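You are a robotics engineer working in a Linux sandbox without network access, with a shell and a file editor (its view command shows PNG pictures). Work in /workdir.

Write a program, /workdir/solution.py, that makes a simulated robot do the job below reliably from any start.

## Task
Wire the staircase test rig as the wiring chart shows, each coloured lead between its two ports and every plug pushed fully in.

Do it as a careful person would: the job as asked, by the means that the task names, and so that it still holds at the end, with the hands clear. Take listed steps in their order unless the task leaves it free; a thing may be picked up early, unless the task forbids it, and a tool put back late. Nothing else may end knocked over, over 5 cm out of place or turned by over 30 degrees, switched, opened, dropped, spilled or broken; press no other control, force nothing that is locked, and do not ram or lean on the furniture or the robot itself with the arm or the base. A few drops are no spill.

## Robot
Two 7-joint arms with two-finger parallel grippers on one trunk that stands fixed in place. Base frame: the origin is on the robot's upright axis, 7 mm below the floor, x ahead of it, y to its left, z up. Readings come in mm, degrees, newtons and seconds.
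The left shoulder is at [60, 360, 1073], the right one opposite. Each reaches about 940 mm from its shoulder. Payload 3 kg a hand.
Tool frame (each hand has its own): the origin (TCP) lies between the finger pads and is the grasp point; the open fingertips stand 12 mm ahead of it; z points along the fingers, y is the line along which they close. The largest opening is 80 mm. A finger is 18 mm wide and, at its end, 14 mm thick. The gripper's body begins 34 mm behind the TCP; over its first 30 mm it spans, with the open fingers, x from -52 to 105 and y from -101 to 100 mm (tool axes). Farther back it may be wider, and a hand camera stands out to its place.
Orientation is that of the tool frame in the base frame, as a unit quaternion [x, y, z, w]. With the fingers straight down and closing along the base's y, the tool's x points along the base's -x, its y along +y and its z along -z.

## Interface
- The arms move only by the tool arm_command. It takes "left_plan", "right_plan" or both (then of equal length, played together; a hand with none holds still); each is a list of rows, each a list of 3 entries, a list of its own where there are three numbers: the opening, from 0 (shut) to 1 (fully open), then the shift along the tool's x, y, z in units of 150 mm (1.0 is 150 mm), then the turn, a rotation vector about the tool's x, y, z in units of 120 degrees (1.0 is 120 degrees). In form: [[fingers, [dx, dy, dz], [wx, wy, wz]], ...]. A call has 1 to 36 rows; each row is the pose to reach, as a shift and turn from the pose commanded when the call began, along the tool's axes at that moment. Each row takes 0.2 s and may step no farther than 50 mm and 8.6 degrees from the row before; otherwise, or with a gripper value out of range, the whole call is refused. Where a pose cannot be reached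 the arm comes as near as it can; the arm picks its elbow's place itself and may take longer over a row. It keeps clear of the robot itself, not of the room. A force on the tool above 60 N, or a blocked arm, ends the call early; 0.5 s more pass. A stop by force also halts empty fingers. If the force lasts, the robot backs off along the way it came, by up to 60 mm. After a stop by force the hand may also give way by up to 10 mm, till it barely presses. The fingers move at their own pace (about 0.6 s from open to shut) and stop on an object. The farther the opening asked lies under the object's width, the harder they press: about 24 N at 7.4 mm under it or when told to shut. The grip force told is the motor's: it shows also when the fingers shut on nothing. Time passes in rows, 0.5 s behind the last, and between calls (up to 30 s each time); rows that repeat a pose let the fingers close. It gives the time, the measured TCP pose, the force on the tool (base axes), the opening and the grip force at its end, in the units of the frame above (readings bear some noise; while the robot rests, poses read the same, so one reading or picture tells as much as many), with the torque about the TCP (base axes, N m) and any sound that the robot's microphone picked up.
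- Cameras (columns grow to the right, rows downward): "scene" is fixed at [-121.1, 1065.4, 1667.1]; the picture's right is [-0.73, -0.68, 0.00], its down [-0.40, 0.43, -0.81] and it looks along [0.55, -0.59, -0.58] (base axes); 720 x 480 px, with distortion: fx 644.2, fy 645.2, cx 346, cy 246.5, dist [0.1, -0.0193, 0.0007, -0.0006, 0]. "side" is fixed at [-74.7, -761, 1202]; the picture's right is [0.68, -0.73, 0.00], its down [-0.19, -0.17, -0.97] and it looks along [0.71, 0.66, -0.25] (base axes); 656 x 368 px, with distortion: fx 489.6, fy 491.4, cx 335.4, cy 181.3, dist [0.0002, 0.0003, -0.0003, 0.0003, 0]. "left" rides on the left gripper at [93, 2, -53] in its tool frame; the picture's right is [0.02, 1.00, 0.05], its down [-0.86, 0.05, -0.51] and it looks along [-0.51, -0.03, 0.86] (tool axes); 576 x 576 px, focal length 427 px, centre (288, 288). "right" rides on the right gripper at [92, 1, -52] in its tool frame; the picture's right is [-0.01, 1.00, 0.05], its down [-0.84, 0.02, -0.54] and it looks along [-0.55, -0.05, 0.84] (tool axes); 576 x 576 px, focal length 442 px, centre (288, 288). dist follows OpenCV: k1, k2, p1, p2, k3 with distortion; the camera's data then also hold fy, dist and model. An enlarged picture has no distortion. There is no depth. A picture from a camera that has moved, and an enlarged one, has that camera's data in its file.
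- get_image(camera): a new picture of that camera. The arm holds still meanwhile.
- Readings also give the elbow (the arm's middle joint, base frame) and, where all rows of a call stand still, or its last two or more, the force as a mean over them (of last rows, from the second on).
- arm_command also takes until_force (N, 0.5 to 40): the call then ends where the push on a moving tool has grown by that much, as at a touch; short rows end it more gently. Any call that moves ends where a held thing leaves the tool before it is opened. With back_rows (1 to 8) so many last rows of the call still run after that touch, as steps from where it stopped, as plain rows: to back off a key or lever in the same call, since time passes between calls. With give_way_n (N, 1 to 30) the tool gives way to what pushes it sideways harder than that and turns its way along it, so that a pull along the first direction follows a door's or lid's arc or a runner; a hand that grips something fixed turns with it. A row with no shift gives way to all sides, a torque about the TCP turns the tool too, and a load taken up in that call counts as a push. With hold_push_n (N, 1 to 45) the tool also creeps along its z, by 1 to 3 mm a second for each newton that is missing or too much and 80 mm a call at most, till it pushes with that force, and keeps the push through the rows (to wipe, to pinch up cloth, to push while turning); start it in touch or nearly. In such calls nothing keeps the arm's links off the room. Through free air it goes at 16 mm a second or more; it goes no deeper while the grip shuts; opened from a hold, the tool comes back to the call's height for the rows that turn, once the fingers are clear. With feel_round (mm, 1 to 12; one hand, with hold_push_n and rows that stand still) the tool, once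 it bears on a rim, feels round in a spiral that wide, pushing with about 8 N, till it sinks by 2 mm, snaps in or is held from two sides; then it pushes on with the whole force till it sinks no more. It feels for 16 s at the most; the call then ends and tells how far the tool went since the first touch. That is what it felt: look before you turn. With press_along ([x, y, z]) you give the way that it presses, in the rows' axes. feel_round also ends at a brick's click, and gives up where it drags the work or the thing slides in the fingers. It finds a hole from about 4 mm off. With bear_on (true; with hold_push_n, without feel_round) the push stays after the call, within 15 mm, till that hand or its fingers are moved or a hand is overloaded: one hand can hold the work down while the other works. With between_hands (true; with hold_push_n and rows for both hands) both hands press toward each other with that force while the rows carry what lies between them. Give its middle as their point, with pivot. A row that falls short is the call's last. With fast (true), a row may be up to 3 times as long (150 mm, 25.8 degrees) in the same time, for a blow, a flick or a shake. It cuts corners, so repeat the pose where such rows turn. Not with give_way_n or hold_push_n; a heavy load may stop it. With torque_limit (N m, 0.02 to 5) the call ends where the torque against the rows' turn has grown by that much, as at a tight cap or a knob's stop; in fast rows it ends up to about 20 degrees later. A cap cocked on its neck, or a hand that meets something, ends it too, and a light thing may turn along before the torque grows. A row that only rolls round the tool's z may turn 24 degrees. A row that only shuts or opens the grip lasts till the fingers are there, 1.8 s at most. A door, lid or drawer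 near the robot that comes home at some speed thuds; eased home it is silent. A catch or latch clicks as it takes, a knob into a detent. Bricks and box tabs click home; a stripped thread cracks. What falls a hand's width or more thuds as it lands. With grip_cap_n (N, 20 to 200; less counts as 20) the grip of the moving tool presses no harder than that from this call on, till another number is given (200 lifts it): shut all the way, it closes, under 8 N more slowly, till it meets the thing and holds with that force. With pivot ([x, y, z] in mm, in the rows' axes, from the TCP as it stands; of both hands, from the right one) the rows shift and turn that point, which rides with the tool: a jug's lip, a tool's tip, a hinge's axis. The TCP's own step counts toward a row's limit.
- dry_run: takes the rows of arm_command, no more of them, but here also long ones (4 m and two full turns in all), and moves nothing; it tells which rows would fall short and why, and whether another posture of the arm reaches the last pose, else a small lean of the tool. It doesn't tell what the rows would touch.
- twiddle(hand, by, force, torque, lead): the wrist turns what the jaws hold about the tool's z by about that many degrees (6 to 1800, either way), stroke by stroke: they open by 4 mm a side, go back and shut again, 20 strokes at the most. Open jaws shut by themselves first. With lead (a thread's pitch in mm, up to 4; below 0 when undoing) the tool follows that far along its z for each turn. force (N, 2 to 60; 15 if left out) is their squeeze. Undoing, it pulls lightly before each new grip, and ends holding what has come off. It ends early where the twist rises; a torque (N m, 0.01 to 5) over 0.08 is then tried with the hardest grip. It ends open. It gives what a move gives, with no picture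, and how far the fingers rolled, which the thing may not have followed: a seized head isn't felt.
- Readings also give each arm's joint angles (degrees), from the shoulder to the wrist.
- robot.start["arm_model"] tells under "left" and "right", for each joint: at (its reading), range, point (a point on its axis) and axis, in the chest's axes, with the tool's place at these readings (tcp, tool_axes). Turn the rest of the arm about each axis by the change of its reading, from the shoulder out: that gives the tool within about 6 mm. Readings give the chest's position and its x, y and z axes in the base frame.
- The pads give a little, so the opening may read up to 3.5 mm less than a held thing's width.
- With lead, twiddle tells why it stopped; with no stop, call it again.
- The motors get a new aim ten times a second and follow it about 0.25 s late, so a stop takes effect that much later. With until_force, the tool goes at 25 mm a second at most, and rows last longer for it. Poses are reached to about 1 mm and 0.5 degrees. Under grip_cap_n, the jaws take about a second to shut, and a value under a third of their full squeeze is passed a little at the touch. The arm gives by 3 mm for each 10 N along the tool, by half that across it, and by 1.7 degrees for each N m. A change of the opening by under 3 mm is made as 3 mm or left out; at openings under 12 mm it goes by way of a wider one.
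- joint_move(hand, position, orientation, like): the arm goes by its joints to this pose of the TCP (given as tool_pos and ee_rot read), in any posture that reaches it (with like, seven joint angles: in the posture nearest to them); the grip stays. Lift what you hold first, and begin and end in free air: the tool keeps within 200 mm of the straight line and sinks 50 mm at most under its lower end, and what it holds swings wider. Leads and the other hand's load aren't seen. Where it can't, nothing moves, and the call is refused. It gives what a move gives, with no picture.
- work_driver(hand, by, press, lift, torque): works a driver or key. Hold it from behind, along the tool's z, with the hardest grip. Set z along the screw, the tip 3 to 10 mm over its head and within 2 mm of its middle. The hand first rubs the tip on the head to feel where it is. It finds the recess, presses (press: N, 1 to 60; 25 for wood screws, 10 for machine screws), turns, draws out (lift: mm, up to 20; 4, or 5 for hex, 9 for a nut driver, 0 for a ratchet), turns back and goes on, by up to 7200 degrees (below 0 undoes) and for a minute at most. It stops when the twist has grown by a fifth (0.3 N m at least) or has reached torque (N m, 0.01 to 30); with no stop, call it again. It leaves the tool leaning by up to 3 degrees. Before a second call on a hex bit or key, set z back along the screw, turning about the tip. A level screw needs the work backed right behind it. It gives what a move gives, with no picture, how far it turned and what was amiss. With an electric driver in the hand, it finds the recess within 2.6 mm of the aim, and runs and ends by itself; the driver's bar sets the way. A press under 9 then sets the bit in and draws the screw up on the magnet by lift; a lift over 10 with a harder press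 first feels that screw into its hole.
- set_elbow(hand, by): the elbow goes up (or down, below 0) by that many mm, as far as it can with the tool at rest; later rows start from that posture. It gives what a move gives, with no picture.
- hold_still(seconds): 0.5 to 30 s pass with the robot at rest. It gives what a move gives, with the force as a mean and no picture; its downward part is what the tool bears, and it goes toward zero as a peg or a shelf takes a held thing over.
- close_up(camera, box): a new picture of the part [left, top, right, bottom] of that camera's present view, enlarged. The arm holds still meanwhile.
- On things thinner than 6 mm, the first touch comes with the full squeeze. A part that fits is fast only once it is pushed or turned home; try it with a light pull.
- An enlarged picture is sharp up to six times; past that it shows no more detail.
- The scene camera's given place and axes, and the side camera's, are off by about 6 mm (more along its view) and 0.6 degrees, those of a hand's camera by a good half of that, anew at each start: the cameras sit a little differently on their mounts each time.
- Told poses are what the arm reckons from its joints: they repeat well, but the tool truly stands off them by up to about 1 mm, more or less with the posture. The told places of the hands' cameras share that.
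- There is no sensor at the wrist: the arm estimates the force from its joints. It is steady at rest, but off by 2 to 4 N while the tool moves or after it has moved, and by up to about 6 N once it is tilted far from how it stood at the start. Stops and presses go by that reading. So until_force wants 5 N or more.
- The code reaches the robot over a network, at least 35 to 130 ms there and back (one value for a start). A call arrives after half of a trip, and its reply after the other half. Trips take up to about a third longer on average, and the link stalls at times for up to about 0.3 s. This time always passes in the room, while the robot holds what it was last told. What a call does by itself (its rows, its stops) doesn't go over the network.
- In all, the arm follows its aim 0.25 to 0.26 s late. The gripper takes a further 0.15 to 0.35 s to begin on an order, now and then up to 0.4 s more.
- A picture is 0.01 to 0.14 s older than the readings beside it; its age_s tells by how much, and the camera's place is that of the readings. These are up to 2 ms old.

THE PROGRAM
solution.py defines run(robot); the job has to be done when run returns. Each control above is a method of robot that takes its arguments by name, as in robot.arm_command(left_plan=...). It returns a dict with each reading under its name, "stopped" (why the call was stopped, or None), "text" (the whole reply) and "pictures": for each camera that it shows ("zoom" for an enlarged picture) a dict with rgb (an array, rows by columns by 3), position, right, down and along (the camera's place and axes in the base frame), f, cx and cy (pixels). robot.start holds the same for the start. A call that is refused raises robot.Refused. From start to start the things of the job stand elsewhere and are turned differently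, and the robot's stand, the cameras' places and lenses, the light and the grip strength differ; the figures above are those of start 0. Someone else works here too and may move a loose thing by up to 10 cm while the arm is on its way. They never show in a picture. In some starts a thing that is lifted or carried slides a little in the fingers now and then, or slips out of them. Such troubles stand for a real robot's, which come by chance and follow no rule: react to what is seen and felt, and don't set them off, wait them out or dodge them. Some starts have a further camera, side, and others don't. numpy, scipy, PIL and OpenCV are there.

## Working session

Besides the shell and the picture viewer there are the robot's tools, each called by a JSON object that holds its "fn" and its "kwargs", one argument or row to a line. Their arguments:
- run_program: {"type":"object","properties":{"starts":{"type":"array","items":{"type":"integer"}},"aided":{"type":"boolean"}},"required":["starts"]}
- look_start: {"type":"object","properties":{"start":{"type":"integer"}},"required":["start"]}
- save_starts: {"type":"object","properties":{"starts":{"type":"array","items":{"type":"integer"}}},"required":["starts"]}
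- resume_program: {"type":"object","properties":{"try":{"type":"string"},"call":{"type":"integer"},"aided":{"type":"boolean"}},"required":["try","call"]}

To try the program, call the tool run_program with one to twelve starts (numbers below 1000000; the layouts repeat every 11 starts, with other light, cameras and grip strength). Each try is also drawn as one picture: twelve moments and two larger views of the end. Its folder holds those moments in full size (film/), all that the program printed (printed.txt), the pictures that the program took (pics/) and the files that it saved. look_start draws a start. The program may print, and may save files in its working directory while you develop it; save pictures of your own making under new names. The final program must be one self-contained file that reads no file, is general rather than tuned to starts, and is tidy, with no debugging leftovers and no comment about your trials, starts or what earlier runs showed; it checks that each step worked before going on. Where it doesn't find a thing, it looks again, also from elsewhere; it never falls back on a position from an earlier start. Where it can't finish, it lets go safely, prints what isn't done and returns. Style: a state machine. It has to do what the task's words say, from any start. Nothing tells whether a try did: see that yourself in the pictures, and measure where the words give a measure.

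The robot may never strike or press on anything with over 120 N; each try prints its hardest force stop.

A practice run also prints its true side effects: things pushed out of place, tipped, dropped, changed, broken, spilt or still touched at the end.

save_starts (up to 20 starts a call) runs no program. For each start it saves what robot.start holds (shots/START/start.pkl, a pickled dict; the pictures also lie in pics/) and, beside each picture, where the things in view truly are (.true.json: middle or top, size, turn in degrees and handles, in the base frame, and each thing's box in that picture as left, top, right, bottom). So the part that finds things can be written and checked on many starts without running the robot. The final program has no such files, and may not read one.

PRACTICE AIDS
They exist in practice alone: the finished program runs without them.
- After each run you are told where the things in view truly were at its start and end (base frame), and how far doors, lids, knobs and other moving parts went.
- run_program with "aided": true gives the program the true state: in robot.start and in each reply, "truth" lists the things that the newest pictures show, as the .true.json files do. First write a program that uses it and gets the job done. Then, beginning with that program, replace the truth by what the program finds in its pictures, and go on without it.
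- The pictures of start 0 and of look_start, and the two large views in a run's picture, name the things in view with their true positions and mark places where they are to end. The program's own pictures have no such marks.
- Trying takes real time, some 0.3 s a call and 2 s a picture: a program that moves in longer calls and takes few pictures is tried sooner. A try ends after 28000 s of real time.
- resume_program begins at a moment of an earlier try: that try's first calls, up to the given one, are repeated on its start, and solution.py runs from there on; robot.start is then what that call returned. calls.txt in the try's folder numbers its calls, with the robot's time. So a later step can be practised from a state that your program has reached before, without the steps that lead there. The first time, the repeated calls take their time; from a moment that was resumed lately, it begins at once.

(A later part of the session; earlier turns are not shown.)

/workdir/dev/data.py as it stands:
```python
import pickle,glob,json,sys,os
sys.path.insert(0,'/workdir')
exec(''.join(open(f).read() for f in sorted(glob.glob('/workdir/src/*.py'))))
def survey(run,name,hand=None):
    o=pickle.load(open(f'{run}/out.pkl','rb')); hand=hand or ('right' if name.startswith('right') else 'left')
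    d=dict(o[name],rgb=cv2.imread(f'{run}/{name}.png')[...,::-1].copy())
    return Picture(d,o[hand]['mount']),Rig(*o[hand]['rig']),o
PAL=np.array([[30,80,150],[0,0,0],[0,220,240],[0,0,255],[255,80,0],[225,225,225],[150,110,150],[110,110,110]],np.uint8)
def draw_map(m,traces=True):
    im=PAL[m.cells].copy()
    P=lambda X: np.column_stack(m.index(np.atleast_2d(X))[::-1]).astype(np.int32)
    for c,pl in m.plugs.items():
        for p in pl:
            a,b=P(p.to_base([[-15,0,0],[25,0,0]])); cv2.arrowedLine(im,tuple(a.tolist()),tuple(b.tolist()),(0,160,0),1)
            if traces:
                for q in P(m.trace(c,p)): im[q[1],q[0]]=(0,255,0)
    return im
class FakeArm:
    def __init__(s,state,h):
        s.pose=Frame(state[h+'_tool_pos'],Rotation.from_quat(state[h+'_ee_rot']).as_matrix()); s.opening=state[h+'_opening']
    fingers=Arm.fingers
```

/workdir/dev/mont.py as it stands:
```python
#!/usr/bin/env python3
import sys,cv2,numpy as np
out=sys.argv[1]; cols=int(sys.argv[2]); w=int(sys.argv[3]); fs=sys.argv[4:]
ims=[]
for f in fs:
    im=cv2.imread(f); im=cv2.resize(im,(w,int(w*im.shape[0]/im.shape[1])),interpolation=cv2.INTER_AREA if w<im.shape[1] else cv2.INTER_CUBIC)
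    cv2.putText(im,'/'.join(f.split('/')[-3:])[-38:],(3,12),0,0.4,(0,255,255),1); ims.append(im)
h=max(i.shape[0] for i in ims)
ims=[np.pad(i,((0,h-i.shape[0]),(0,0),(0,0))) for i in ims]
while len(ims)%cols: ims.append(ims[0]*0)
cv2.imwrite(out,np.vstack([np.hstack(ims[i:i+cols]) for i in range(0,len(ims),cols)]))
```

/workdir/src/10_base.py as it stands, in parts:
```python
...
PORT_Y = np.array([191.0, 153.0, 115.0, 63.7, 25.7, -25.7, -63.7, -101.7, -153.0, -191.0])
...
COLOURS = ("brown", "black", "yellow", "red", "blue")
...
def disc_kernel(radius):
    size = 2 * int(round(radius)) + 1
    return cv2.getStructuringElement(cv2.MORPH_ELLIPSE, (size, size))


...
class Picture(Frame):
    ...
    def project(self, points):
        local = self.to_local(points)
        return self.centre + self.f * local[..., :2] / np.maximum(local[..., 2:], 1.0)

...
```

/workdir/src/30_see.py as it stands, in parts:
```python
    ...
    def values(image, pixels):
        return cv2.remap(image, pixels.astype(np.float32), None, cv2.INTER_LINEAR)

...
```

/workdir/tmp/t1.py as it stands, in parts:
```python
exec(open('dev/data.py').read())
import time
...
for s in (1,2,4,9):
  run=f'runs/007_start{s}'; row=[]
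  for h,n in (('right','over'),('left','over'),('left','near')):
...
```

View /workdir/start0/pics/000_scene.png

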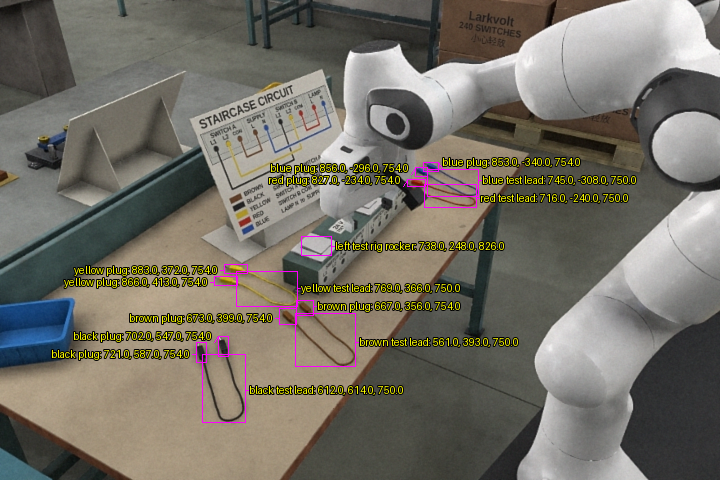

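```bash
cd /workdir && python3 dev/mont.py tmp/m.png 4 480 runs/007_start{1,2,4,9}/left_over.png runs/007_start{1,2,4,9}/right_over.png runs/007_start{1,2,4,9}/chart.png && python3 - <<'E'
import pickle,json,glob,numpy as np
for s in range(11):
    T={}
    for f in glob.glob(f'shots/{s}/pics/*.true.json'):
        d=json.load(open(f))
        if s==0 and 'scene' in f: print(d if isinstance(d,dict) and len(str(d))<1500 else str(d)[:1500])
E
```

```text
{'time_s': 0.0, 'things': [{'name': 'brown test lead', 'centre': [561.0, 393.0, 750.0], 'corners': [[640.0, 360.0, 754.0], [647.0, 403.0, 754.0], [495.0, 420.0, 749.0], [491.0, 387.0, 749.0]], 'top_z': 754.0, 'box': [295, 313, 355, 366]}, {'name': 'brown plug', 'centre': [673.0, 399.0, 754.0], 'size': [13.0, 13.0, 57.0], 'yaw': -98.0, 'tilt': 90, 'foot_top_z': [747.0, 760.0], 'box': [279, 308, 296, 324]}, {'name': 'brown plug', 'centre': [667.0, 356.0, 754.0], 'size': [13.0, 13.0, 57.0], 'yaw': -98.0, 'tilt': 90, 'foot_top_z': [747.0, 760.0], 'box': [296, 300, 313, 315]}, {'name': 'black test lead', 'centre': [612.0, 614.0, 750.0], 'corners': [[678.0, 558.0, 754.0], [697.0, 598.0, 754.0], [556.0, 659.0, 749.0], [543.0, 628.0, 749.0]], 'top_z': 754.0, 'box': [202, 354, 245, 422]}, {'name': 'black plug', 'centre': [721.0, 587.0, 754.0], 'size': [13.0, 13.0, 57.0], 'yaw': -115.0, 'tilt': 90, 'foot_top_z': [747.0, 760.0], 'box': [196, 342, 206, 362]}, {'name': 'black plug', 'centre': [702.0, 547.0, 754.0], 'size': [13.0, 13.0, 57.0], 'yaw': -115.0, 'tilt': 90, 'foot_top_z': [747.0, 760.0], 'box': [218, 336, 228, 356]}, {'name': 'yellow test lead', 'centre': [769.0, 366.0, 750.0], 'corners': [[858.0, 362.0, 754.0], [842.0, 403.0, 754.0], [701.0, 370.0, 749.0], [703.0, 346.0, 749.0]], 'top_z': 754.0, 'box': [236, 271, 297, 306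]}, {'name': 'yellow plug', 'centre': [866.0, 413.0, 754.0], 'size': [13.0, 13.0, 57.0], 'yaw': -68.0, 'tilt': 90, 'foot_top_z': [747.0, 760.0], 'box': [214, 
```

View /workdir/tmp/m.png

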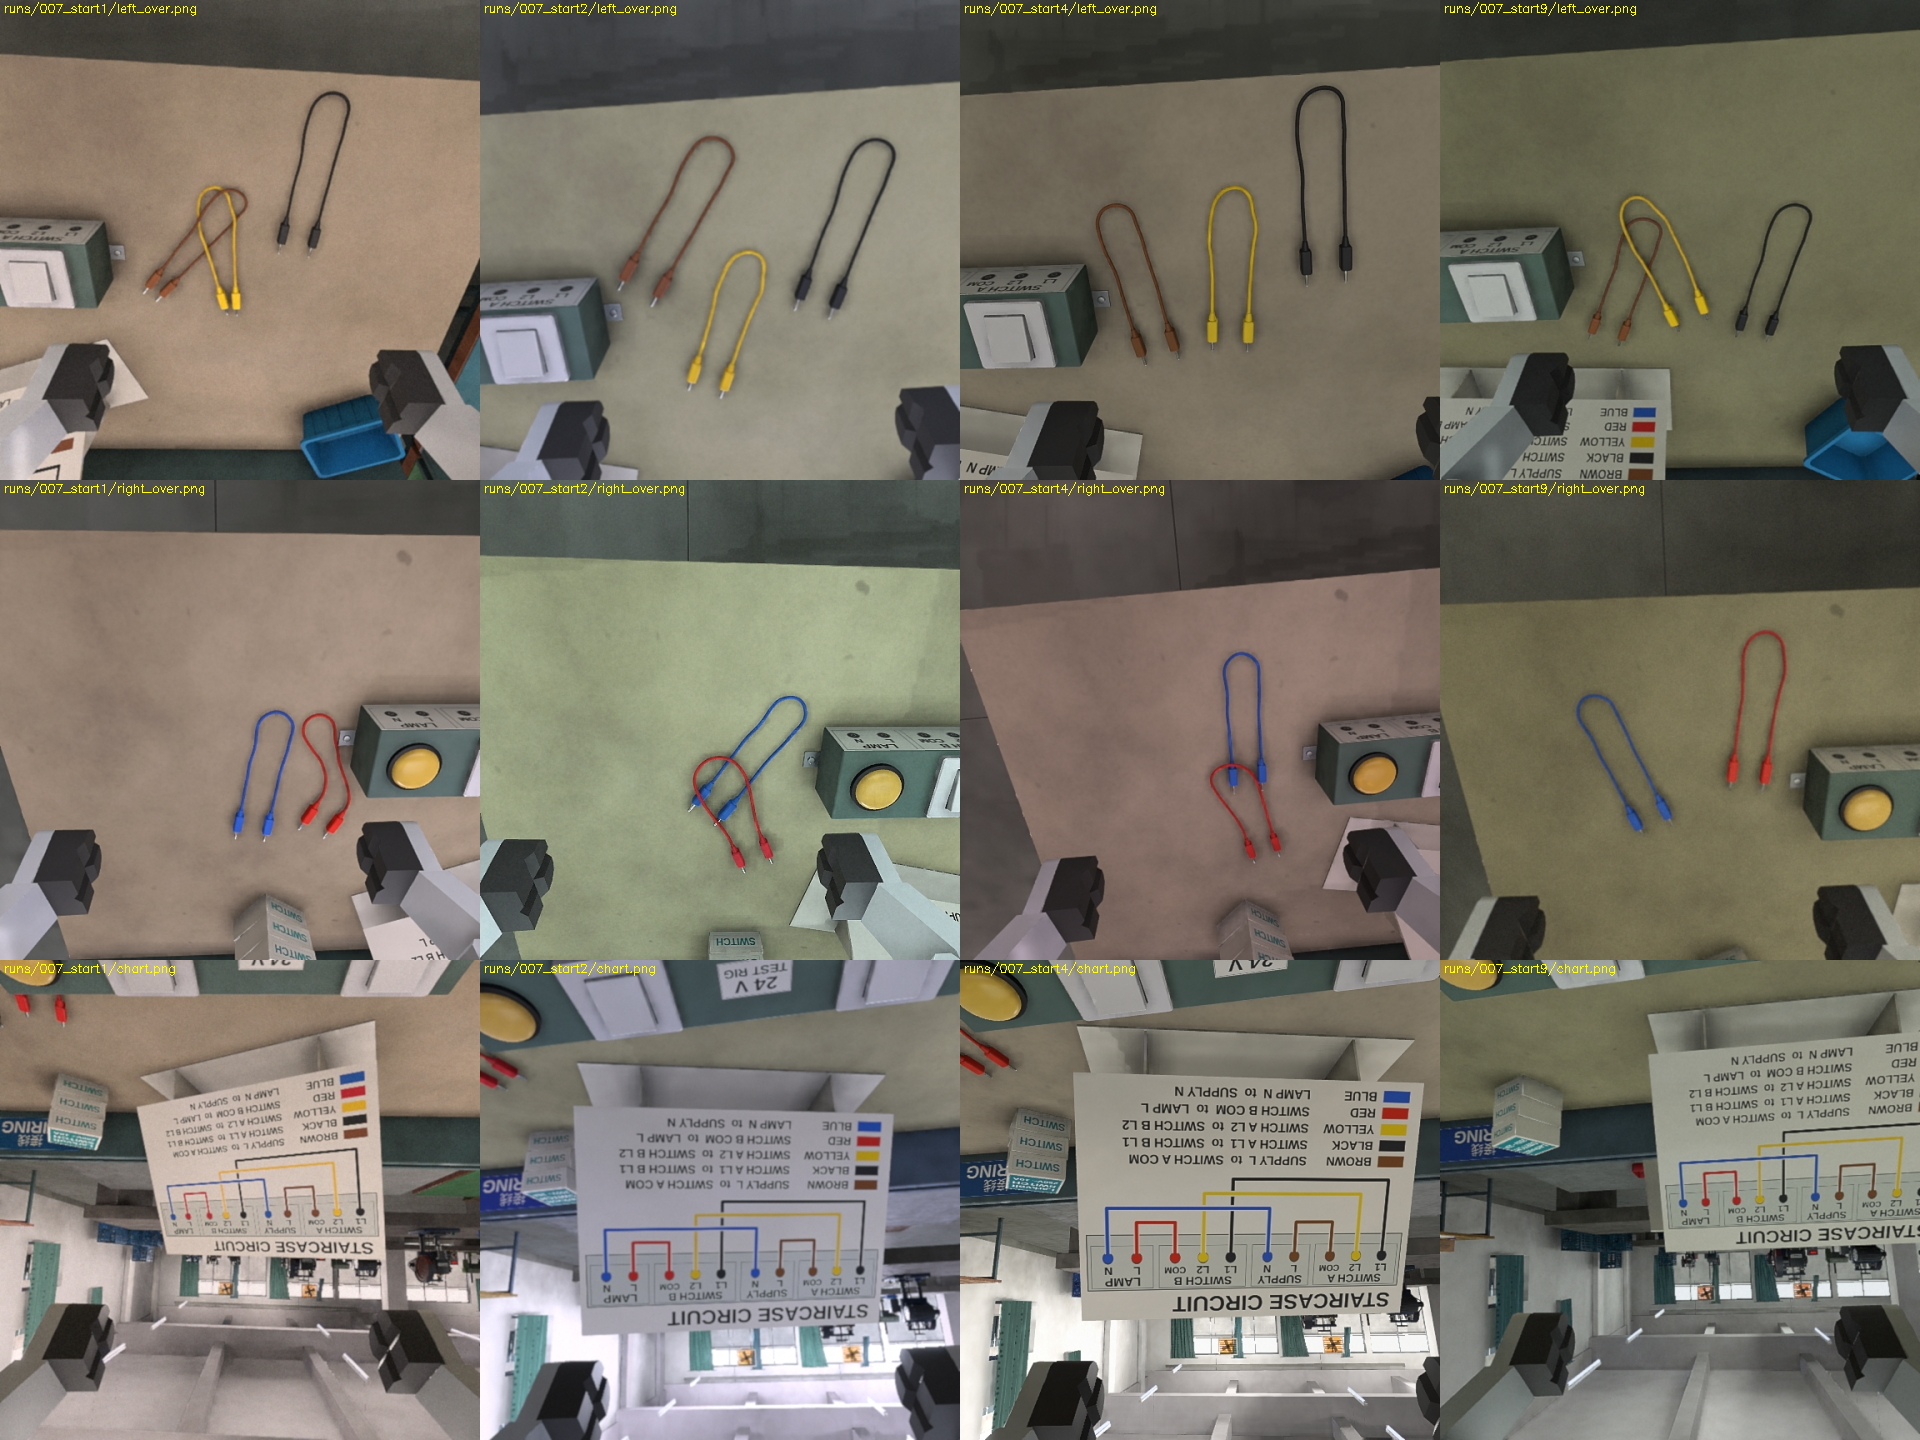

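```bash
cd /workdir && cat > src/25_chart.py <<'E'
CHART_INKS = np.array([[0.6, 0.38, 0.3], [0.24, 0.24, 0.24], [1.08, 0.9, 0.3], [0.95, 0.22, 0.22], [0.22, 0.38, 0.92]])


def read_wiring(picture, rig):
    """Each colour's two ports, from the chart's row of ten coloured dots; or None."""
    ratio = cv2.GaussianBlur(picture.rgb.astype(np.float32), (0, 0), 0.8) / (cv2.medianBlur(picture.rgb, 31) + 1.0)
    ink = np.clip(1 - ratio.min(axis=2), 0, 1).astype(np.float32)
    roundish = cv2.GaussianBlur(cv2.erode(ink, disc_kernel(2)), (0, 0), 1.5)
    rows, cols = np.nonzero((roundish == ndimage.maximum_filter(roundish, 11)) & (roundish > 0.3))
    dots = np.column_stack([cols, rows])
    unlike = np.linalg.norm(ratio[rows, cols, None] - CHART_INKS, axis=2)
    rightward = picture.project(rig.ports[-1]) - picture.project(rig.ports[0])

    even = (PORT_Y[0] - PORT_Y) / np.ptp(PORT_Y)
    slants = np.linspace(-0.3, 0.4, 15)[:, None]
    spacings = even * (1 + slants) / (1 + slants * even)
    best, least = None, 0.012
    for first, last in itertools.permutations(dots, 2):
        span = last - first
        length = np.linalg.norm(span)
        if length < 150 or span @ rightward < 0.85 * length * np.linalg.norm(rightward):
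            continue
        in_line = np.flatnonzero(np.abs((dots - first) @ [span[1], -span[0]]) < 3.0 * length)
        if len(in_line) < len(PORT_Y):
            continue
        gaps = np.abs(spacings[..., None] - (dots[in_line] - first) @ span / length ** 2)
        misses = gaps.min(axis=2).max(axis=1)
        row = unlike[in_line[gaps[misses.argmin()].argmin(axis=1)]]
        wiring = {colour: np.flatnonzero(row.argmin(axis=1) == colour).tolist() for colour in range(len(COLOURS))}
        if misses.min() < least and row.min(axis=1).max() < 0.35 and all(len(two) == 2 for two in wiring.values()):
            best, least = wiring, misses.min()
    return best


E
cat > tmp/t2.py <<'E'
exec(open('dev/data.py').read())
import time
np.set_printoptions(precision=2,suppress=True,linewidth=200)
src=open('src/25_chart.py').read().replace("best, least = wiring, misses.min()","best, least = wiring, misses.min(); print(len(dots),least.round(4),np.sort(row,axis=1)[:,:2].T); print(ratio[rows,cols][in_line[gaps[misses.argmin()].argmin(axis=1)]].T)")
exec(src)
for s in (1,2,4,9):
    p,rig,o=survey(f'runs/007_start{s}','chart'); t=time.time()
    print(s,read_wiring(p,rig),time.time()-t, p.f)
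E
python3 tmp/t2.py
```

```text
1 None 0.09786772727966309 392.6
68 0.0063 [[0.03 0.17 0.06 0.06 0.11 0.02 0.18 0.1  0.09 0.11]
 [0.39 0.76 0.36 0.36 0.79 0.4  0.76 0.48 0.48 0.79]]
[[0.24 1.15 0.64 0.64 0.23 0.23 1.16 1.05 1.04 0.22]
 [0.24 0.95 0.39 0.39 0.45 0.24 0.95 0.23 0.22 0.45]
 [0.27 0.16 0.26 0.26 1.   0.26 0.14 0.22 0.22 1.  ]]
2 {0: [2, 3], 1: [0, 5], 2: [1, 6], 3: [7, 8], 4: [4, 9]} 0.07439231872558594 467.5
76 0.0049 [[0.02 0.21 0.07 0.07 0.11 0.01 0.2  0.1  0.09 0.12]
 [0.39 0.78 0.37 0.37 0.79 0.39 0.78 0.47 0.46 0.8 ]]
[[0.24 1.12 0.62 0.62 0.25 0.24 1.12 1.03 1.02 0.25]
 [0.24 0.97 0.39 0.4  0.44 0.24 0.97 0.24 0.24 0.45]
 [0.26 0.11 0.23 0.23 1.01 0.25 0.11 0.16 0.16 1.01]]
4 {0: [2, 3], 1: [0, 5], 2: [1, 6], 3: [7, 8], 4: [4, 9]} 0.07845926284790039 468.9
9 None 0.07274484634399414 445.1
```

```bash
cd /workdir && python3 - <<'E'
import re
s=open('src/25_chart.py').read()
s=s.replace("[[0.6, 0.38, 0.3], [0.24, 0.24, 0.24], [1.08, 0.9, 0.3], [0.95, 0.22, 0.22], [0.22, 0.38, 0.92]]","[[0.63, 0.4, 0.28], [0.25, 0.25, 0.27], [1.1, 0.95, 0.22], [1.0, 0.25, 0.22], [0.25, 0.45, 1.0]]")
s=s.replace("cv2.GaussianBlur(cv2.erode(ink, disc_kernel(2)), (0, 0), 1.5)","cv2.GaussianBlur(cv2.erode(ink, disc_kernel(1)), (0, 0), 2.0)")
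s=s.replace("(roundish > 0.3)","(roundish > 0.25)")
open('src/25_chart.py','w').write(s)
E
python3 tmp/t2.py; python3 -c "
import cv2,glob
for f in glob.glob('runs/006_start0/pics/*zoom*.png')[:3]: print(cv2.imread(f).shape)"; sed -n 1,60p runs/007_start1/calls.txt
```

```text
121 0.0051 [[0.02 0.05 0.03 0.03 0.11 0.03 0.08 0.1  0.12 0.15]
 [0.42 0.7  0.39 0.41 0.66 0.42 0.7  0.35 0.33 0.62]]
[[0.24 1.15 0.65 0.63 0.25 0.25 1.15 0.95 0.93 0.28]
 [0.24 0.93 0.4  0.4  0.46 0.24 0.93 0.26 0.26 0.46]
 [0.26 0.25 0.3  0.31 0.89 0.25 0.28 0.31 0.31 0.85]]
1 {0: [2, 3], 1: [0, 5], 2: [1, 6], 3: [7, 8], 4: [4, 9]} 0.13618135452270508 392.6
123 0.0063 [[0.02 0.08 0.03 0.03 0.02 0.02 0.1  0.05 0.05 0.03]
 [0.42 0.72 0.39 0.39 0.76 0.43 0.72 0.45 0.45 0.76]]
[[0.24 1.15 0.64 0.64 0.23 0.23 1.16 1.05 1.04 0.22]
 [0.24 0.95 0.39 0.39 0.45 0.24 0.95 0.23 0.22 0.45]
 [0.27 0.16 0.26 0.26 1.   0.26 0.14 0.22 0.22 1.  ]]
2 {0: [2, 3], 1: [0, 5], 2: [1, 6], 3: [7, 8], 4: [4, 9]} 0.1300346851348877 467.5
168 0.0049 [[0.02 0.11 0.05 0.05 0.01 0.02 0.11 0.07 0.06 0.02]
 [0.42 0.74 0.4  0.4  0.77 0.42 0.74 0.44 0.44 0.77]]
[[0.24 1.12 0.62 0.62 0.25 0.24 1.12 1.03 1.02 0.25]
 [0.24 0.97 0.39 0.4  0.44 0.24 0.97 0.24 0.24 0.45]
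 [0.26 0.11 0.23 0.23 1.01 0.25 0.11 0.16 0.16 1.01]]
4 {0: [2, 3], 1: [0, 5], 2: [1, 6], 3: [7, 8], 4: [4, 9]} 0.2088327407836914 468.9
123 0.0089 [[0.03 0.11 0.03 0.04 0.03 0.03 0.11 0.05 0.05 0.03]
 [0.43 0.73 0.38 0.38 0.75 0.43 0.72 0.45 0.45 0.75]]
[[0.23 1.16 0.65 0.65 0.22 0.23 1.15 1.04 1.03 0.22]
 [0.24 0.95 0.39 0.39 0.45 0.24 0.94 0.22 0.22 0.45]
 [0.25 0.12 0.25 0.25 1.   0.25 0.12 0.21 0.21 0.99]]
9 {0: [2, 3], 1: [0, 5], 2: [1, 6], 3: [7, 8], 4: [4, 9]} 0.1301264762878418 445.1
(576, 576, 3)
(576, 576, 3)
(576, 576, 3)
1 2.0 s arm_command
2 4.2 s arm_command
3 7.4 s arm_command
4 7.6 s get_image
5 9.1 s arm_command
6 9.2 s get_image
7 11.3 s arm_command
8 11.4 s get_image
9 14.3 s arm_command
10 14.4 s get_image
11 16.9 s arm_command
12 17.1 s get_image
13 19.2 s arm_command
14 19.3 s get_image
15 20.8 s arm_command
16 21.0 s get_image
17 22.2 s arm_command
18 23.9 s arm_command
19 24.0 s get_image
20 26.8 s arm_command
21 28.2 s arm_command
22 30.0 s arm_command
23 30.2 s get_image
24 32.6 s arm_command
25 32.7 s get_image
26 34.6 s arm_command
27 34.8 s get_image
28 37.4 s arm_command
29 40.0 s arm_command
30 40.2 s get_image
31 42.3 s arm_command
32 42.4 s get_image
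33 45.1 s arm_command
34 45.2 s get_image
35 47.7 s arm_command
36 47.9 s get_image
37 50.0 s arm_command
38 50.1 s get_image
39 51.6 s arm_command
40 51.8 s get_image
41 52.8 s arm_command
42 54.2 s arm_command
43 54.3 s get_image
44 56.8 s arm_command
45 58.5 s arm_command
46 60.9 s arm_command
47 61.0 s get_image
48 62.9 s arm_command
49 63.2 s get_image
50 65.5 s arm_command
```

```bash
cd /workdir && cat runs/007_start1/printed.txt | cut -c1-220 | head -20; cat dev/base.py; cat runs/006_start0/printed.txt | cut -c1-260 | head -60
```

```text
rig [757.78298688 -99.52748662 769.        ] -2.125847887405399 1.0586533846652941
left 0 None [ 0.4 -0.5  0.4] [0, 1, 2, 3, 4, 5, 6, 7, 8, 9] [738.6 -93.4 781.4] -2.0 0.9999 [-0.   -0.   -0.   -0.01 -0.04 -0.08] 0.05
left 1 None [-0.2  0.8 -0.8] [0, 1, 2, 3, 4, 5, 6, 7, 8, 9] [744.2 -95.6 778.1] -2.07 1.0168 [-0.87  0.6   1.11  0.05 -0.09 -0.04] 0.05
left 2 None [-0.4 -1.   0.1] [0, 1, 2, 3, 4] [745.  -95.5 775.6] -2.13 1.0104 [-0.25 -1.93  5.07 -0.02 -0.17  0.  ] 0.06
left 3 None [-0.4  0.7  0.7] [0, 1, 2, 3, 4, 5, 6] [745.1 -96.5 773.7] -1.92 1.0075 [-2.18 -2.78  7.04  0.12 -0.   -0.14] 0.06
left 4 None [ 0.1  0.9 -0.9] [3, 4, 5] [745.  -96.5 773.5] -1.97 1.0088 [-1.94 -2.71  6.66  0.15 -0.04 -0.12] 0.08
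left 5 None [ 0.1 -0.7  1.2] [0, 1, 2, 3, 4] [745.  -96.5 773.6] -1.94 1.0085 [-2.04 -2.71  6.83  0.15 -0.02 -0.13] 0.09
touch 14.57177451663108
[-18.2, 14.8, 27.1, 95.7, -5.3, 81.3, 8.0]
right 0 None [-0.4  0.1  1. ] [0, 1, 2, 3, 4, 5, 6, 7, 8, 9] [745.1 -91.6 772. ] -1.57 0.9998 [-0.   -0.    0.   -0.04  0.12  0.25] 0.06
right 1 None [ 0.3 -0.8  0. ] [0, 1, 2, 3, 4, 5, 6, 7, 8, 9] [745.4 -96.9 770.7] -1.9 1.003 [-4.11 -0.97 -1.05 -0.02 -0.1   0.42] 0.05
right 2 None [0.4 0.8 0. ] [5, 6, 7, 8, 9] [745.1 -96.8 772.6] -1.93 1.0052 [-3.8   0.97 -2.91  0.03 -0.13  0.45] 0.05
right 3 None [-0.6 -0.3  0.3] [3, 4, 5, 6, 7, 8, 9] [744.8 -96.8 772.4] -1.9 1.0055 [-3.67  0.76 -3.24  0.03 -0.13  0.43] 0.08
right 4 None [ 0.2 -0.2 -0.1] [4, 5, 6] [744.7 -96.7 772.2] -1.84 1.0076 [-4.06  0.75 -3.87  0.05 -0.05  0.42] 0.09
right 5 None [-0.7  0.1 -1.5] [5, 7, 8] [744.7 -96.7 772.2] -1.85 1.0079 [-4.01  0.74 -3.94  0.05 -0.06  0.41] 0.1
touch 15.682534791516218
[-29.4, 10.9, 19.2, 100.2, -5.2, 79.7, -7.2]
                                                                                                                                                                                                                            
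import numpy as np, cv2, pickle, time
from scipy.spatial.transform import Rotation as Rot

def tool_rot(yaw, tilt, flip=False):
    R = Rot.from_euler('z', yaw, degrees=True) * Rot.from_euler('y', 180 - tilt, degrees=True)
    return R * Rot.from_euler('z', 180, degrees=True) if flip else R

class Bot:
    def __init__(s, robot):
        s.r = robot; s.last = dict(robot.start); s.n = 0
        s.grip = {h: (s.last[h+'_opening']/80 if s.last[h+'_gripper_force']<5 else 0) for h in ('left','right')}
    def take(s, rep):
        s.last.update(rep); return rep
    def pose(s, h):
        return np.array(s.last[h+'_tool_pos'], float), Rot.from_quat(s.last[h+'_ee_rot'])
    def rows(s, h, p, R, step=40, rstep=8):
        p0, R0 = s.pose(h)
        d = R0.inv().apply(np.array(p, float) - p0); w = (R0.inv()*R).as_rotvec(degrees=True) if R is not None else np.zeros(3)
        n = int(max(1, np.ceil(np.linalg.norm(d)/step), np.ceil(np.linalg.norm(w)/rstep)))
        return [[float(min(1,s.grip[h])), (d*k/n/150).tolist(), (w*k/n/120).tolist()] for k in range(1, n+1)]
    def move(s, h, p, R=None, grip=None, step=40, rstep=8, **kw):
        if grip is not None: s.grip[h] = grip/80
        t=time.time()
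        rep = s.take(s.r.arm_command(**{h+'_plan': s.rows(h, p, R, step, rstep)}, **kw))
        q, Q = s.pose(h)
        print('move', h, np.round(p,1), 'err', np.round(q-p,1), None if R is None else np.round((Q*R.inv()).as_rotvec(degrees=True),1), 'F', rep[h+'_wrist_force'], 'op', rep[h+'_opening'], rep[h+'_gripper_force'], 'stop', rep['stopped'], 't', rep['clock'], 'q', rep[h+'_joint angles'])
        return rep
    def fingers(s, h, mm, n=1, **kw):
        s.grip[h] = mm/80
        rep = s.take(s.r.arm_command(**{h+'_plan': [[mm/80, [0,0,0],[0,0,0]]]*n}, **kw))
        print('fingers', h, mm, rep[h+'_opening'], rep[h+'_gripper_force'], rep[h+'_wrist_force'], rep['clock'])
        return rep
    def pic(s, cam, name, box=None):
        rep = s.take(s.r.get_image(camera=cam) if box is None else s.r.close_up(camera=cam, box=box))
        p = rep['pictures'][cam if box is None else 'zoom']
        d = {k:v for k,v in s.last.items() if k!='pictures'}
        pickle.dump(dict(p, state=d), open(name+'.pkl','wb'))
        return p
    def look(b, h, cam, target, name, pitch_off=0):
        cam=np.array(cam,float); d=np.array(target)-cam
        el=np.degrees(np.arctan2(np.hypot(d[0],d[1]),-d[2])); yaw=np.degrees(np.arctan2(d[1],d[0]))
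        R=tool_rot(yaw, el-31-pitch_off)
        b.move(h, cam-R.apply([93,0,-53]), R); return b.pic(h,name)
    def zoom(b,cam,p,X,half,name):
        c=np.array([p['right'],p['down'],p['along']])@(X-p['position']); u=c[:2]/c[2]*p['f']+[p['cx'],p['cy']]
        u=np.clip(u,half,576-half)
        b.pic(cam,name,[int(u[0]-half),int(u[1]-half),int(u[0]+half),int(u[1]+half)])
    def plugs(b,c):
        L=[(np.array(t['centre']),t['yaw']+90,t['tilt']) for t in b.last['truth'] if t['name']==c+' plug']
        print('  truth',[(a.tolist(),y,t) for a,y,t in L]); return L
def dirv(yaw,up=0):
    y,u=np.radians([yaw,up]); return np.array([np.cos(y)*np.cos(u),np.sin(y)*np.cos(u),np.sin(u)])
Z=np.array([0,0,1.])
move right [ 652.3 -143.9  867.2] err [-0.1 -0.6  0.3] [-0.   0.3 -0.2] F [0.0, 0.9, 0.2] op 79.9 0.0 stop None t 3.2 q [-0.2, 29.1, 17.0, 115.3, 46.0, 33.0, -107.7]
  truth [([673.0, 399.0, 754.0], -8.0, 90), ([667.0, 356.0, 754.0], -8.0, 90)]
move left [661.1 356.8 862.5] err [-0.3 -0.9  0.6] [0.  0.3 0. ] F [0.6, 0.2, 1.2] op 27.4 0.0 stop None t 5.4 q [0.4, 23.3, 0.1, 124.8, 4.4, 20.4, -11.5]
move left [661.1 356.8 782.5] err [0.4 0.6 0. ] [-0.1 -0.5  0. ] F [0.2, 0.2, 1.2] op 27.4 0.2 stop None t 6.6 q [-0.8, 34.3, 1.3, 122.8, 5.2, 10.6, -12.7]
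move left [661.1 356.8 762.5] err [-0.2 -0.1 -0.3] [-0.1  0.3  0. ] F [0.0, 0.4, 1.6] op 27.4 0.0 stop None t 7.7 q [-0.6, 37.1, 1.2, 121.5, 5.1, 9.8, -12.6]
fingers left 0 11.8 24.1 [-0.1, 0.5, 0.3] 8.9
move left [661.1 356.8 802.5] err [-0.1  0.5 -0.3] [-0.1  0.3  0. ] F [1.0, 0.9, 0.7] op 11.8 24.3 stop None t 10.0 q [-0.4, 31.4, 0.9, 123.4, 4.9, 13.7, -12.2]
  truth [([673.0, 399.0, 754.0], -8.0, 90), ([667.0, 357.0, 794.0], -8.0, 90)]
move left [652.1 299.7 805.8] err [-0.6  6.9 -0.3] [ 0.3 -0.1  1. ] F [-1.7, 13.0, 0.0] op 11.8 24.0 stop None t 11.2 q [10.4, 30.3, -4.5, 125.2, 4.5, 12.7, 0.6]
  truth [([673.0, 399.0, 754.0], -4.0, 90), ([657.0, 307.0, 797.0], -2.0, 90)]
move left [643.  242.5 809.1] err [-0.8 -7.   0.5] [-0.1  0.1 -1.2] F [0.5, -0.2, 0.9] op 12.2 24.2 stop None t 12.3 q [21.3, 30.1, -8.2, 124.9, 3.8, 13.7, 12.2]
  truth [([673.0, 400.0, 754.0], 26.0, 90), ([657.0, 236.0, 804.0], 0.0, 99)]
move left [634.  185.3 812.4] err [-0.2 -0.3 -0.1] [-0.1 -0.3  0. ] F [-0.4, 0.8, 0.3] op 12.2 23.4 stop None t 13.5 q [31.4, 30.7, -13.1, 123.7, 3.6, 15.4, 25.2]
  truth [([673.0, 400.0, 754.0], 35.0, 90), ([648.0, 187.0, 807.0], 6.0, 99)]
move left [625.  128.2 815.7] err [1.  1.1 0. ] [ 0.1 -0.   0.2] F [1.1, 0.3, 0.9] op 11.8 23.7 stop None t 14.6 q [40.2, 32.2, -16.7, 120.4, 3.1, 19.3, 36.8]
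  truth [([669.0, 392.0, 754.0], 57.0, 90), ([640.0, 133.0, 811.0], 12.0, 99)]
move left [654.3 134.9 785.7] err [-0.6 -1.2 -0.1] [ 0.  -0.   0.2] F [-0.4, 0.7, 0.8] op 11.8 23.6 stop None t 15.8 q [36.4, 38.8, -14.4, 113.9, 4.5, 18.8, 34.6]
  truth [([669.0, 390.0, 754.0], 57.0, 90), ([668.0, 137.0, 781.0], 12.0, 99)]
move left [654.3 134.9 785.7] err [ 0.  -0.1  0.7] [-0.1  0.3 -0. ] F [0.2, 1.0, -0.4] op 11.8 24.2 stop None t 16.7 q [29.8, 39.2, -8.9, 108.4, 8.1, 30.8, 29.0]
  truth [([669.0, 390.0, 754.0], 57.0, 90), ([668.0, 138.0, 779.0], 11.0, 90)]
[-41.67637473  -8.63805637   7.4       ]
== offset 3 0
move left [666.5 141.7 784.4] err [-0.2  0.1 -1. ] [ 0.1 -0.5 -0.1] F [-1.3, 0.1, -0.5] op 11.8 24.2 stop None t 17.7 q [28.9, 40.5, -9.0, 106.6, 7.9, 30.6, 28.2]
move left [667.5 141.9 784.4] err [0.2 0.1 0. ] [-0.   0.3 -0.2] F [0.1, -1.4, 0.5] op 11.8 24.3 stop None t 18.4 q [28.7, 40.7, -8.9, 105.8, 8.0, 31.9, 28.1]
move left [676.3 143.9 784.4] err [-4.3 -3.1 -0.3] [-0.1  0.3 -0.3] F [0.9, -2.9, -0.8] op 11.8 24.0 stop stopped in row 7 (left hand): the force on the tool changed by as much as was asked; the commanded pose now lies on the row's line, as far along as the to
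  truth [([669.0, 390.0, 754.0], 57.0, 90), ([685.0, 144.0, 777.0], 11.0, 90)]
   depth 1.1420351310568766 0.9264801452050009 -0.2999999999999545
move left [666.5 141.7 784.4] err [-0.5  1.6  1. ] [ 0.4 -0.2  0.2] F [-0.7, 0.8, -0.1] op 11.8 24.2 stop None t 21.2 q [29.1, 40.3, -9.3, 106.6, 7.7, 31.2, 28.7]
== offset 2 0
move left [666.7 140.7 784.4] err [-0.   0.7  0.1] [-0.4 -0.2  0.2] F [0.4, 0.2, -0.3] op 11.8 24.0 stop None t 22.0 q [28.5, 40.5, -8.7, 106.4, 8.3, 31.0, 28.1]
move left [667.7 140.9 784.4] err [ 0.2 -0.4 -0.6] [ 0.4 -0.1  0.1] F [0.2, 0.8, 0.3] op 11.8 23.6 stop None t 22.7 q [29.2, 40.9, -9.3, 105.9, 7.7, 31.5, 28.9]
move left [676.5 142.9 784.4] err [-2.3 -1.9 -0.5] [ 0.   0.1 -0.3] F [-0.2, -0.1, -0.9] op 11.8 23.7 stop stopped in row 9 (left hand): the force on the tool changed by as much as was asked; the commanded pose now lies on the row's line, as far along as the t
  truth [([669.0, 390.0, 754.0], 57.0, 90), ([688.0, 144.0, 776.0], 11.0, 90)]
   depth 3.3311597814797964 0.6302821288191307 -0.5
move left [666.7 140.7 784.4] err [-0.5  1.3  1.2] [-0.1  0.1  0.1] F [-0.3, 1.3, 0.7] op 11.8 24.8 stop None t 26.1 q [28.8, 40.4, -8.9, 106.4, 8.0, 31.4, 28.3]
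== offset -3 0
move left [667.9 135.8 784.4] err [ 0.3  0.1 -1. ] [-0.   0.1  0.1] F [-0.4, 1.2, -0.5] op 11.8 24.3 stop None t 26.9 q [29.1, 41.1, -8.9, 105.3, 7.9, 31.8, 28.9]
move left [668.8 136.  784.4] err [-0.8 -0.1  0.2] [ 0.1 -0.2 -0. ] F [0.9, 0.3, -0.2] op 11.8 24.2 stop None t 27.8 q [29.4, 41.0, -9.1, 105.5, 7.6, 31.6, 29.2]
move left [677.6 138.1 784.4] err [-7.1 -2.5 -0.3] [ 0.3 -0.2 -0. ] F [-0.4, -0.1, 0.0] op 11.8 23.5 stop stopped in row 5 (left hand): the force on the tool changed by as much as was asked; the commanded pose now lies on the row's line, as far along as the to
  truth [([669.0, 390.0, 754.0], 57.0, 90), ([684.0, 139.0, 777.0], 12.0, 90)]
   depth -1.481007263486907 -3.807402890572942 -0.2999999999999545
move left [667.9 135.8 784.4] err [0.7 0.8 0.9] [-0.1  0.1 -0. ] F [0.5, -0.4, 0.3] op 11.8 24.1 stop None t 30.3 q [29.0, 40.9, -8.8, 105.3, 7.9, 31.9, 28.8]
== offset -2 0
move left [667.6 136.8 784.4] err [-0.4 -0.6 -0.4] [-0.1  0.1 -0. ] F [0.2, -0.4, -0.4] op 11.8 23.7 stop None t 31.0 q [29.1, 40.9, -8.8, 105.6, 7.9, 31.7, 28.8]
move left [668.6 137.  784.4] err [ 0.1  0.4 -0.1] [-0.1  0.1 -0. ] F [0.3, 0.1, -2.0] op 11.8 23.8 stop None t 31.8 q [28.9, 41.0, -8.8, 105.4, 7.9, 31.8, 28.7]
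move left [677.4 139.  784.4] err [-3.2  1.1 -0.5] [0.1 0.2 0.4] F [-3.8, 0.9, 0.8] op 11.8 23.4 stop stopped in row 9 (left hand): the force on the tool changed by as much as was asked; the commanded pose now lies on the row's line, as far along as the tool g
  truth [([669.0, 390.0, 754.0], 58.0, 90), ([687.0, 144.0, 776.0], 13.0, 90)]
   depth 3.130234677069939 -0.24700294595297442 -0.5
move left [667.6 136.8 784.4] err [ 0.8 -0.8  0.6] [ 0.1 -0.3 -0.4] F [1.1, 0.7, 0.0] op 11.8 24.4 stop None t 34.9 q [29.2, 40.8, -8.9, 105.7, 7.6, 31.3, 28.8]
== offset 0 3
move left [667.2 138.7 787.4] err [-0.5 -0.3 -0.3] [ 0.  -0.3  0.2] F [0.8, 0.7, -0.9] op 11.8 23.7 stop None t 35.7 q [29.2, 40.3, -9.0, 106.2, 7.7, 31.3, 29.0]
move left [668.2 139.  787.4] err [ 0.   0.1 -0.2] [-0.3  0.1 -0.3] F [-0.5, -0.4, -0.6] op 11.8 24.1 stop None t 36.4 q [28.5, 40.4, -8.5, 105.9, 7.9, 31.7, 28.0]
move left [676.9 141.  787.4] err [-6.9 -2.6  0.1] [-0.   0.5  0.1] F [-1.0, -0.7, 0.8] op 11.8 23.9 stop stopped in row 6 (left hand): the force on the tool changed by as much as was asked; the commanded pose now lies on the row's line, as far along as the to
  truth [([669.0, 389.0, 754.0], 58.0, 90), ([683.0, 142.0, 780.0], 13.0, 90)]
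   depth -1.3432875357518514 -0.966446488832034 3.1000000000000227
move left [667.2 138.7 787.4] err [-0.1  0.9  0.7] [-0.1 -0.4  0.1] F [0.2, -0.1, -0.2] op 11.8 23.6 stop None t 39.0 q [29.1, 40.2, -9.0, 106.3, 7.6, 31.3, 28.9]
== offset 0 2
move left [667.2 138.7 786.4] err [ 0.6  0.6 -0.9] [ 0.4 -0.1 -0.4] F [0.8, 0.2, 0.6] op 11.8 24.2 stop None t 39.8 q [29.1, 40.7, -9.1, 105.8, 7.3, 31.7, 28.7]
move left [668.2 139.  786.4] err [-0.2 -0.2  0.3] [-0.   0.3  0.3] F [0.4, 0.2, 0.3] op 11.8 23.9 stop None t 40.5 q [28.8, 40.6, -8.8, 105.6, 7.8, 32.2, 28.8]
move left [676.9 141.  786.4] err [-6.  -1.6 -1.4] [-0.   0.2  0.1] F [-0.2, 0.1, -2.1] op 11.8 24.0 stop stopped in row 8 (left hand): the force on the tool changed by as much as was asked; the commanded pose now lies on the row's line, as far along as the to
```

```bash
cd /workdir && ls runs/006_start0 runs/006_start0/pics | head -60; python3 dev/mont.py tmp/m.png 3 480 $(ls runs/006_start0/pics/*zoom*.png | sed -n '1p;2p;$p')
```

```text
runs/006_start0:
calls.txt
film
film.png
pics
post.pkl
printed.txt
r.pkl
rend.pkl
rend2.pkl
rin0.pkl
rin1.pkl
rin10.pkl
rin11.pkl
rin12.pkl
rin2.pkl
rin3.pkl
rin4.pkl
rin5.pkl
rin6.pkl
rin7.pkl
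rin8.pkl
rin9.pkl
s.pkl
solution.py

runs/006_start0/pics:
000_left.json
000_left.png
000_right.json
000_right.png
000_scene.json
000_scene.png
000_side.json
000_side.png
002_right.json
002_right.png
003_scene.json
003_scene.png
021_zoom.json
021_zoom.png
026_zoom.json
026_zoom.png
032_zoom.json
032_zoom.png
038_zoom.json
038_zoom.png
044_zoom.json
044_zoom.png
049_zoom.json
049_zoom.png
055_zoom.json
055_zoom.png
061_zoom.json
061_zoom.png
067_zoom.json
067_zoom.png
072_zoom.json
072_zoom.png
078_zoom.json
```

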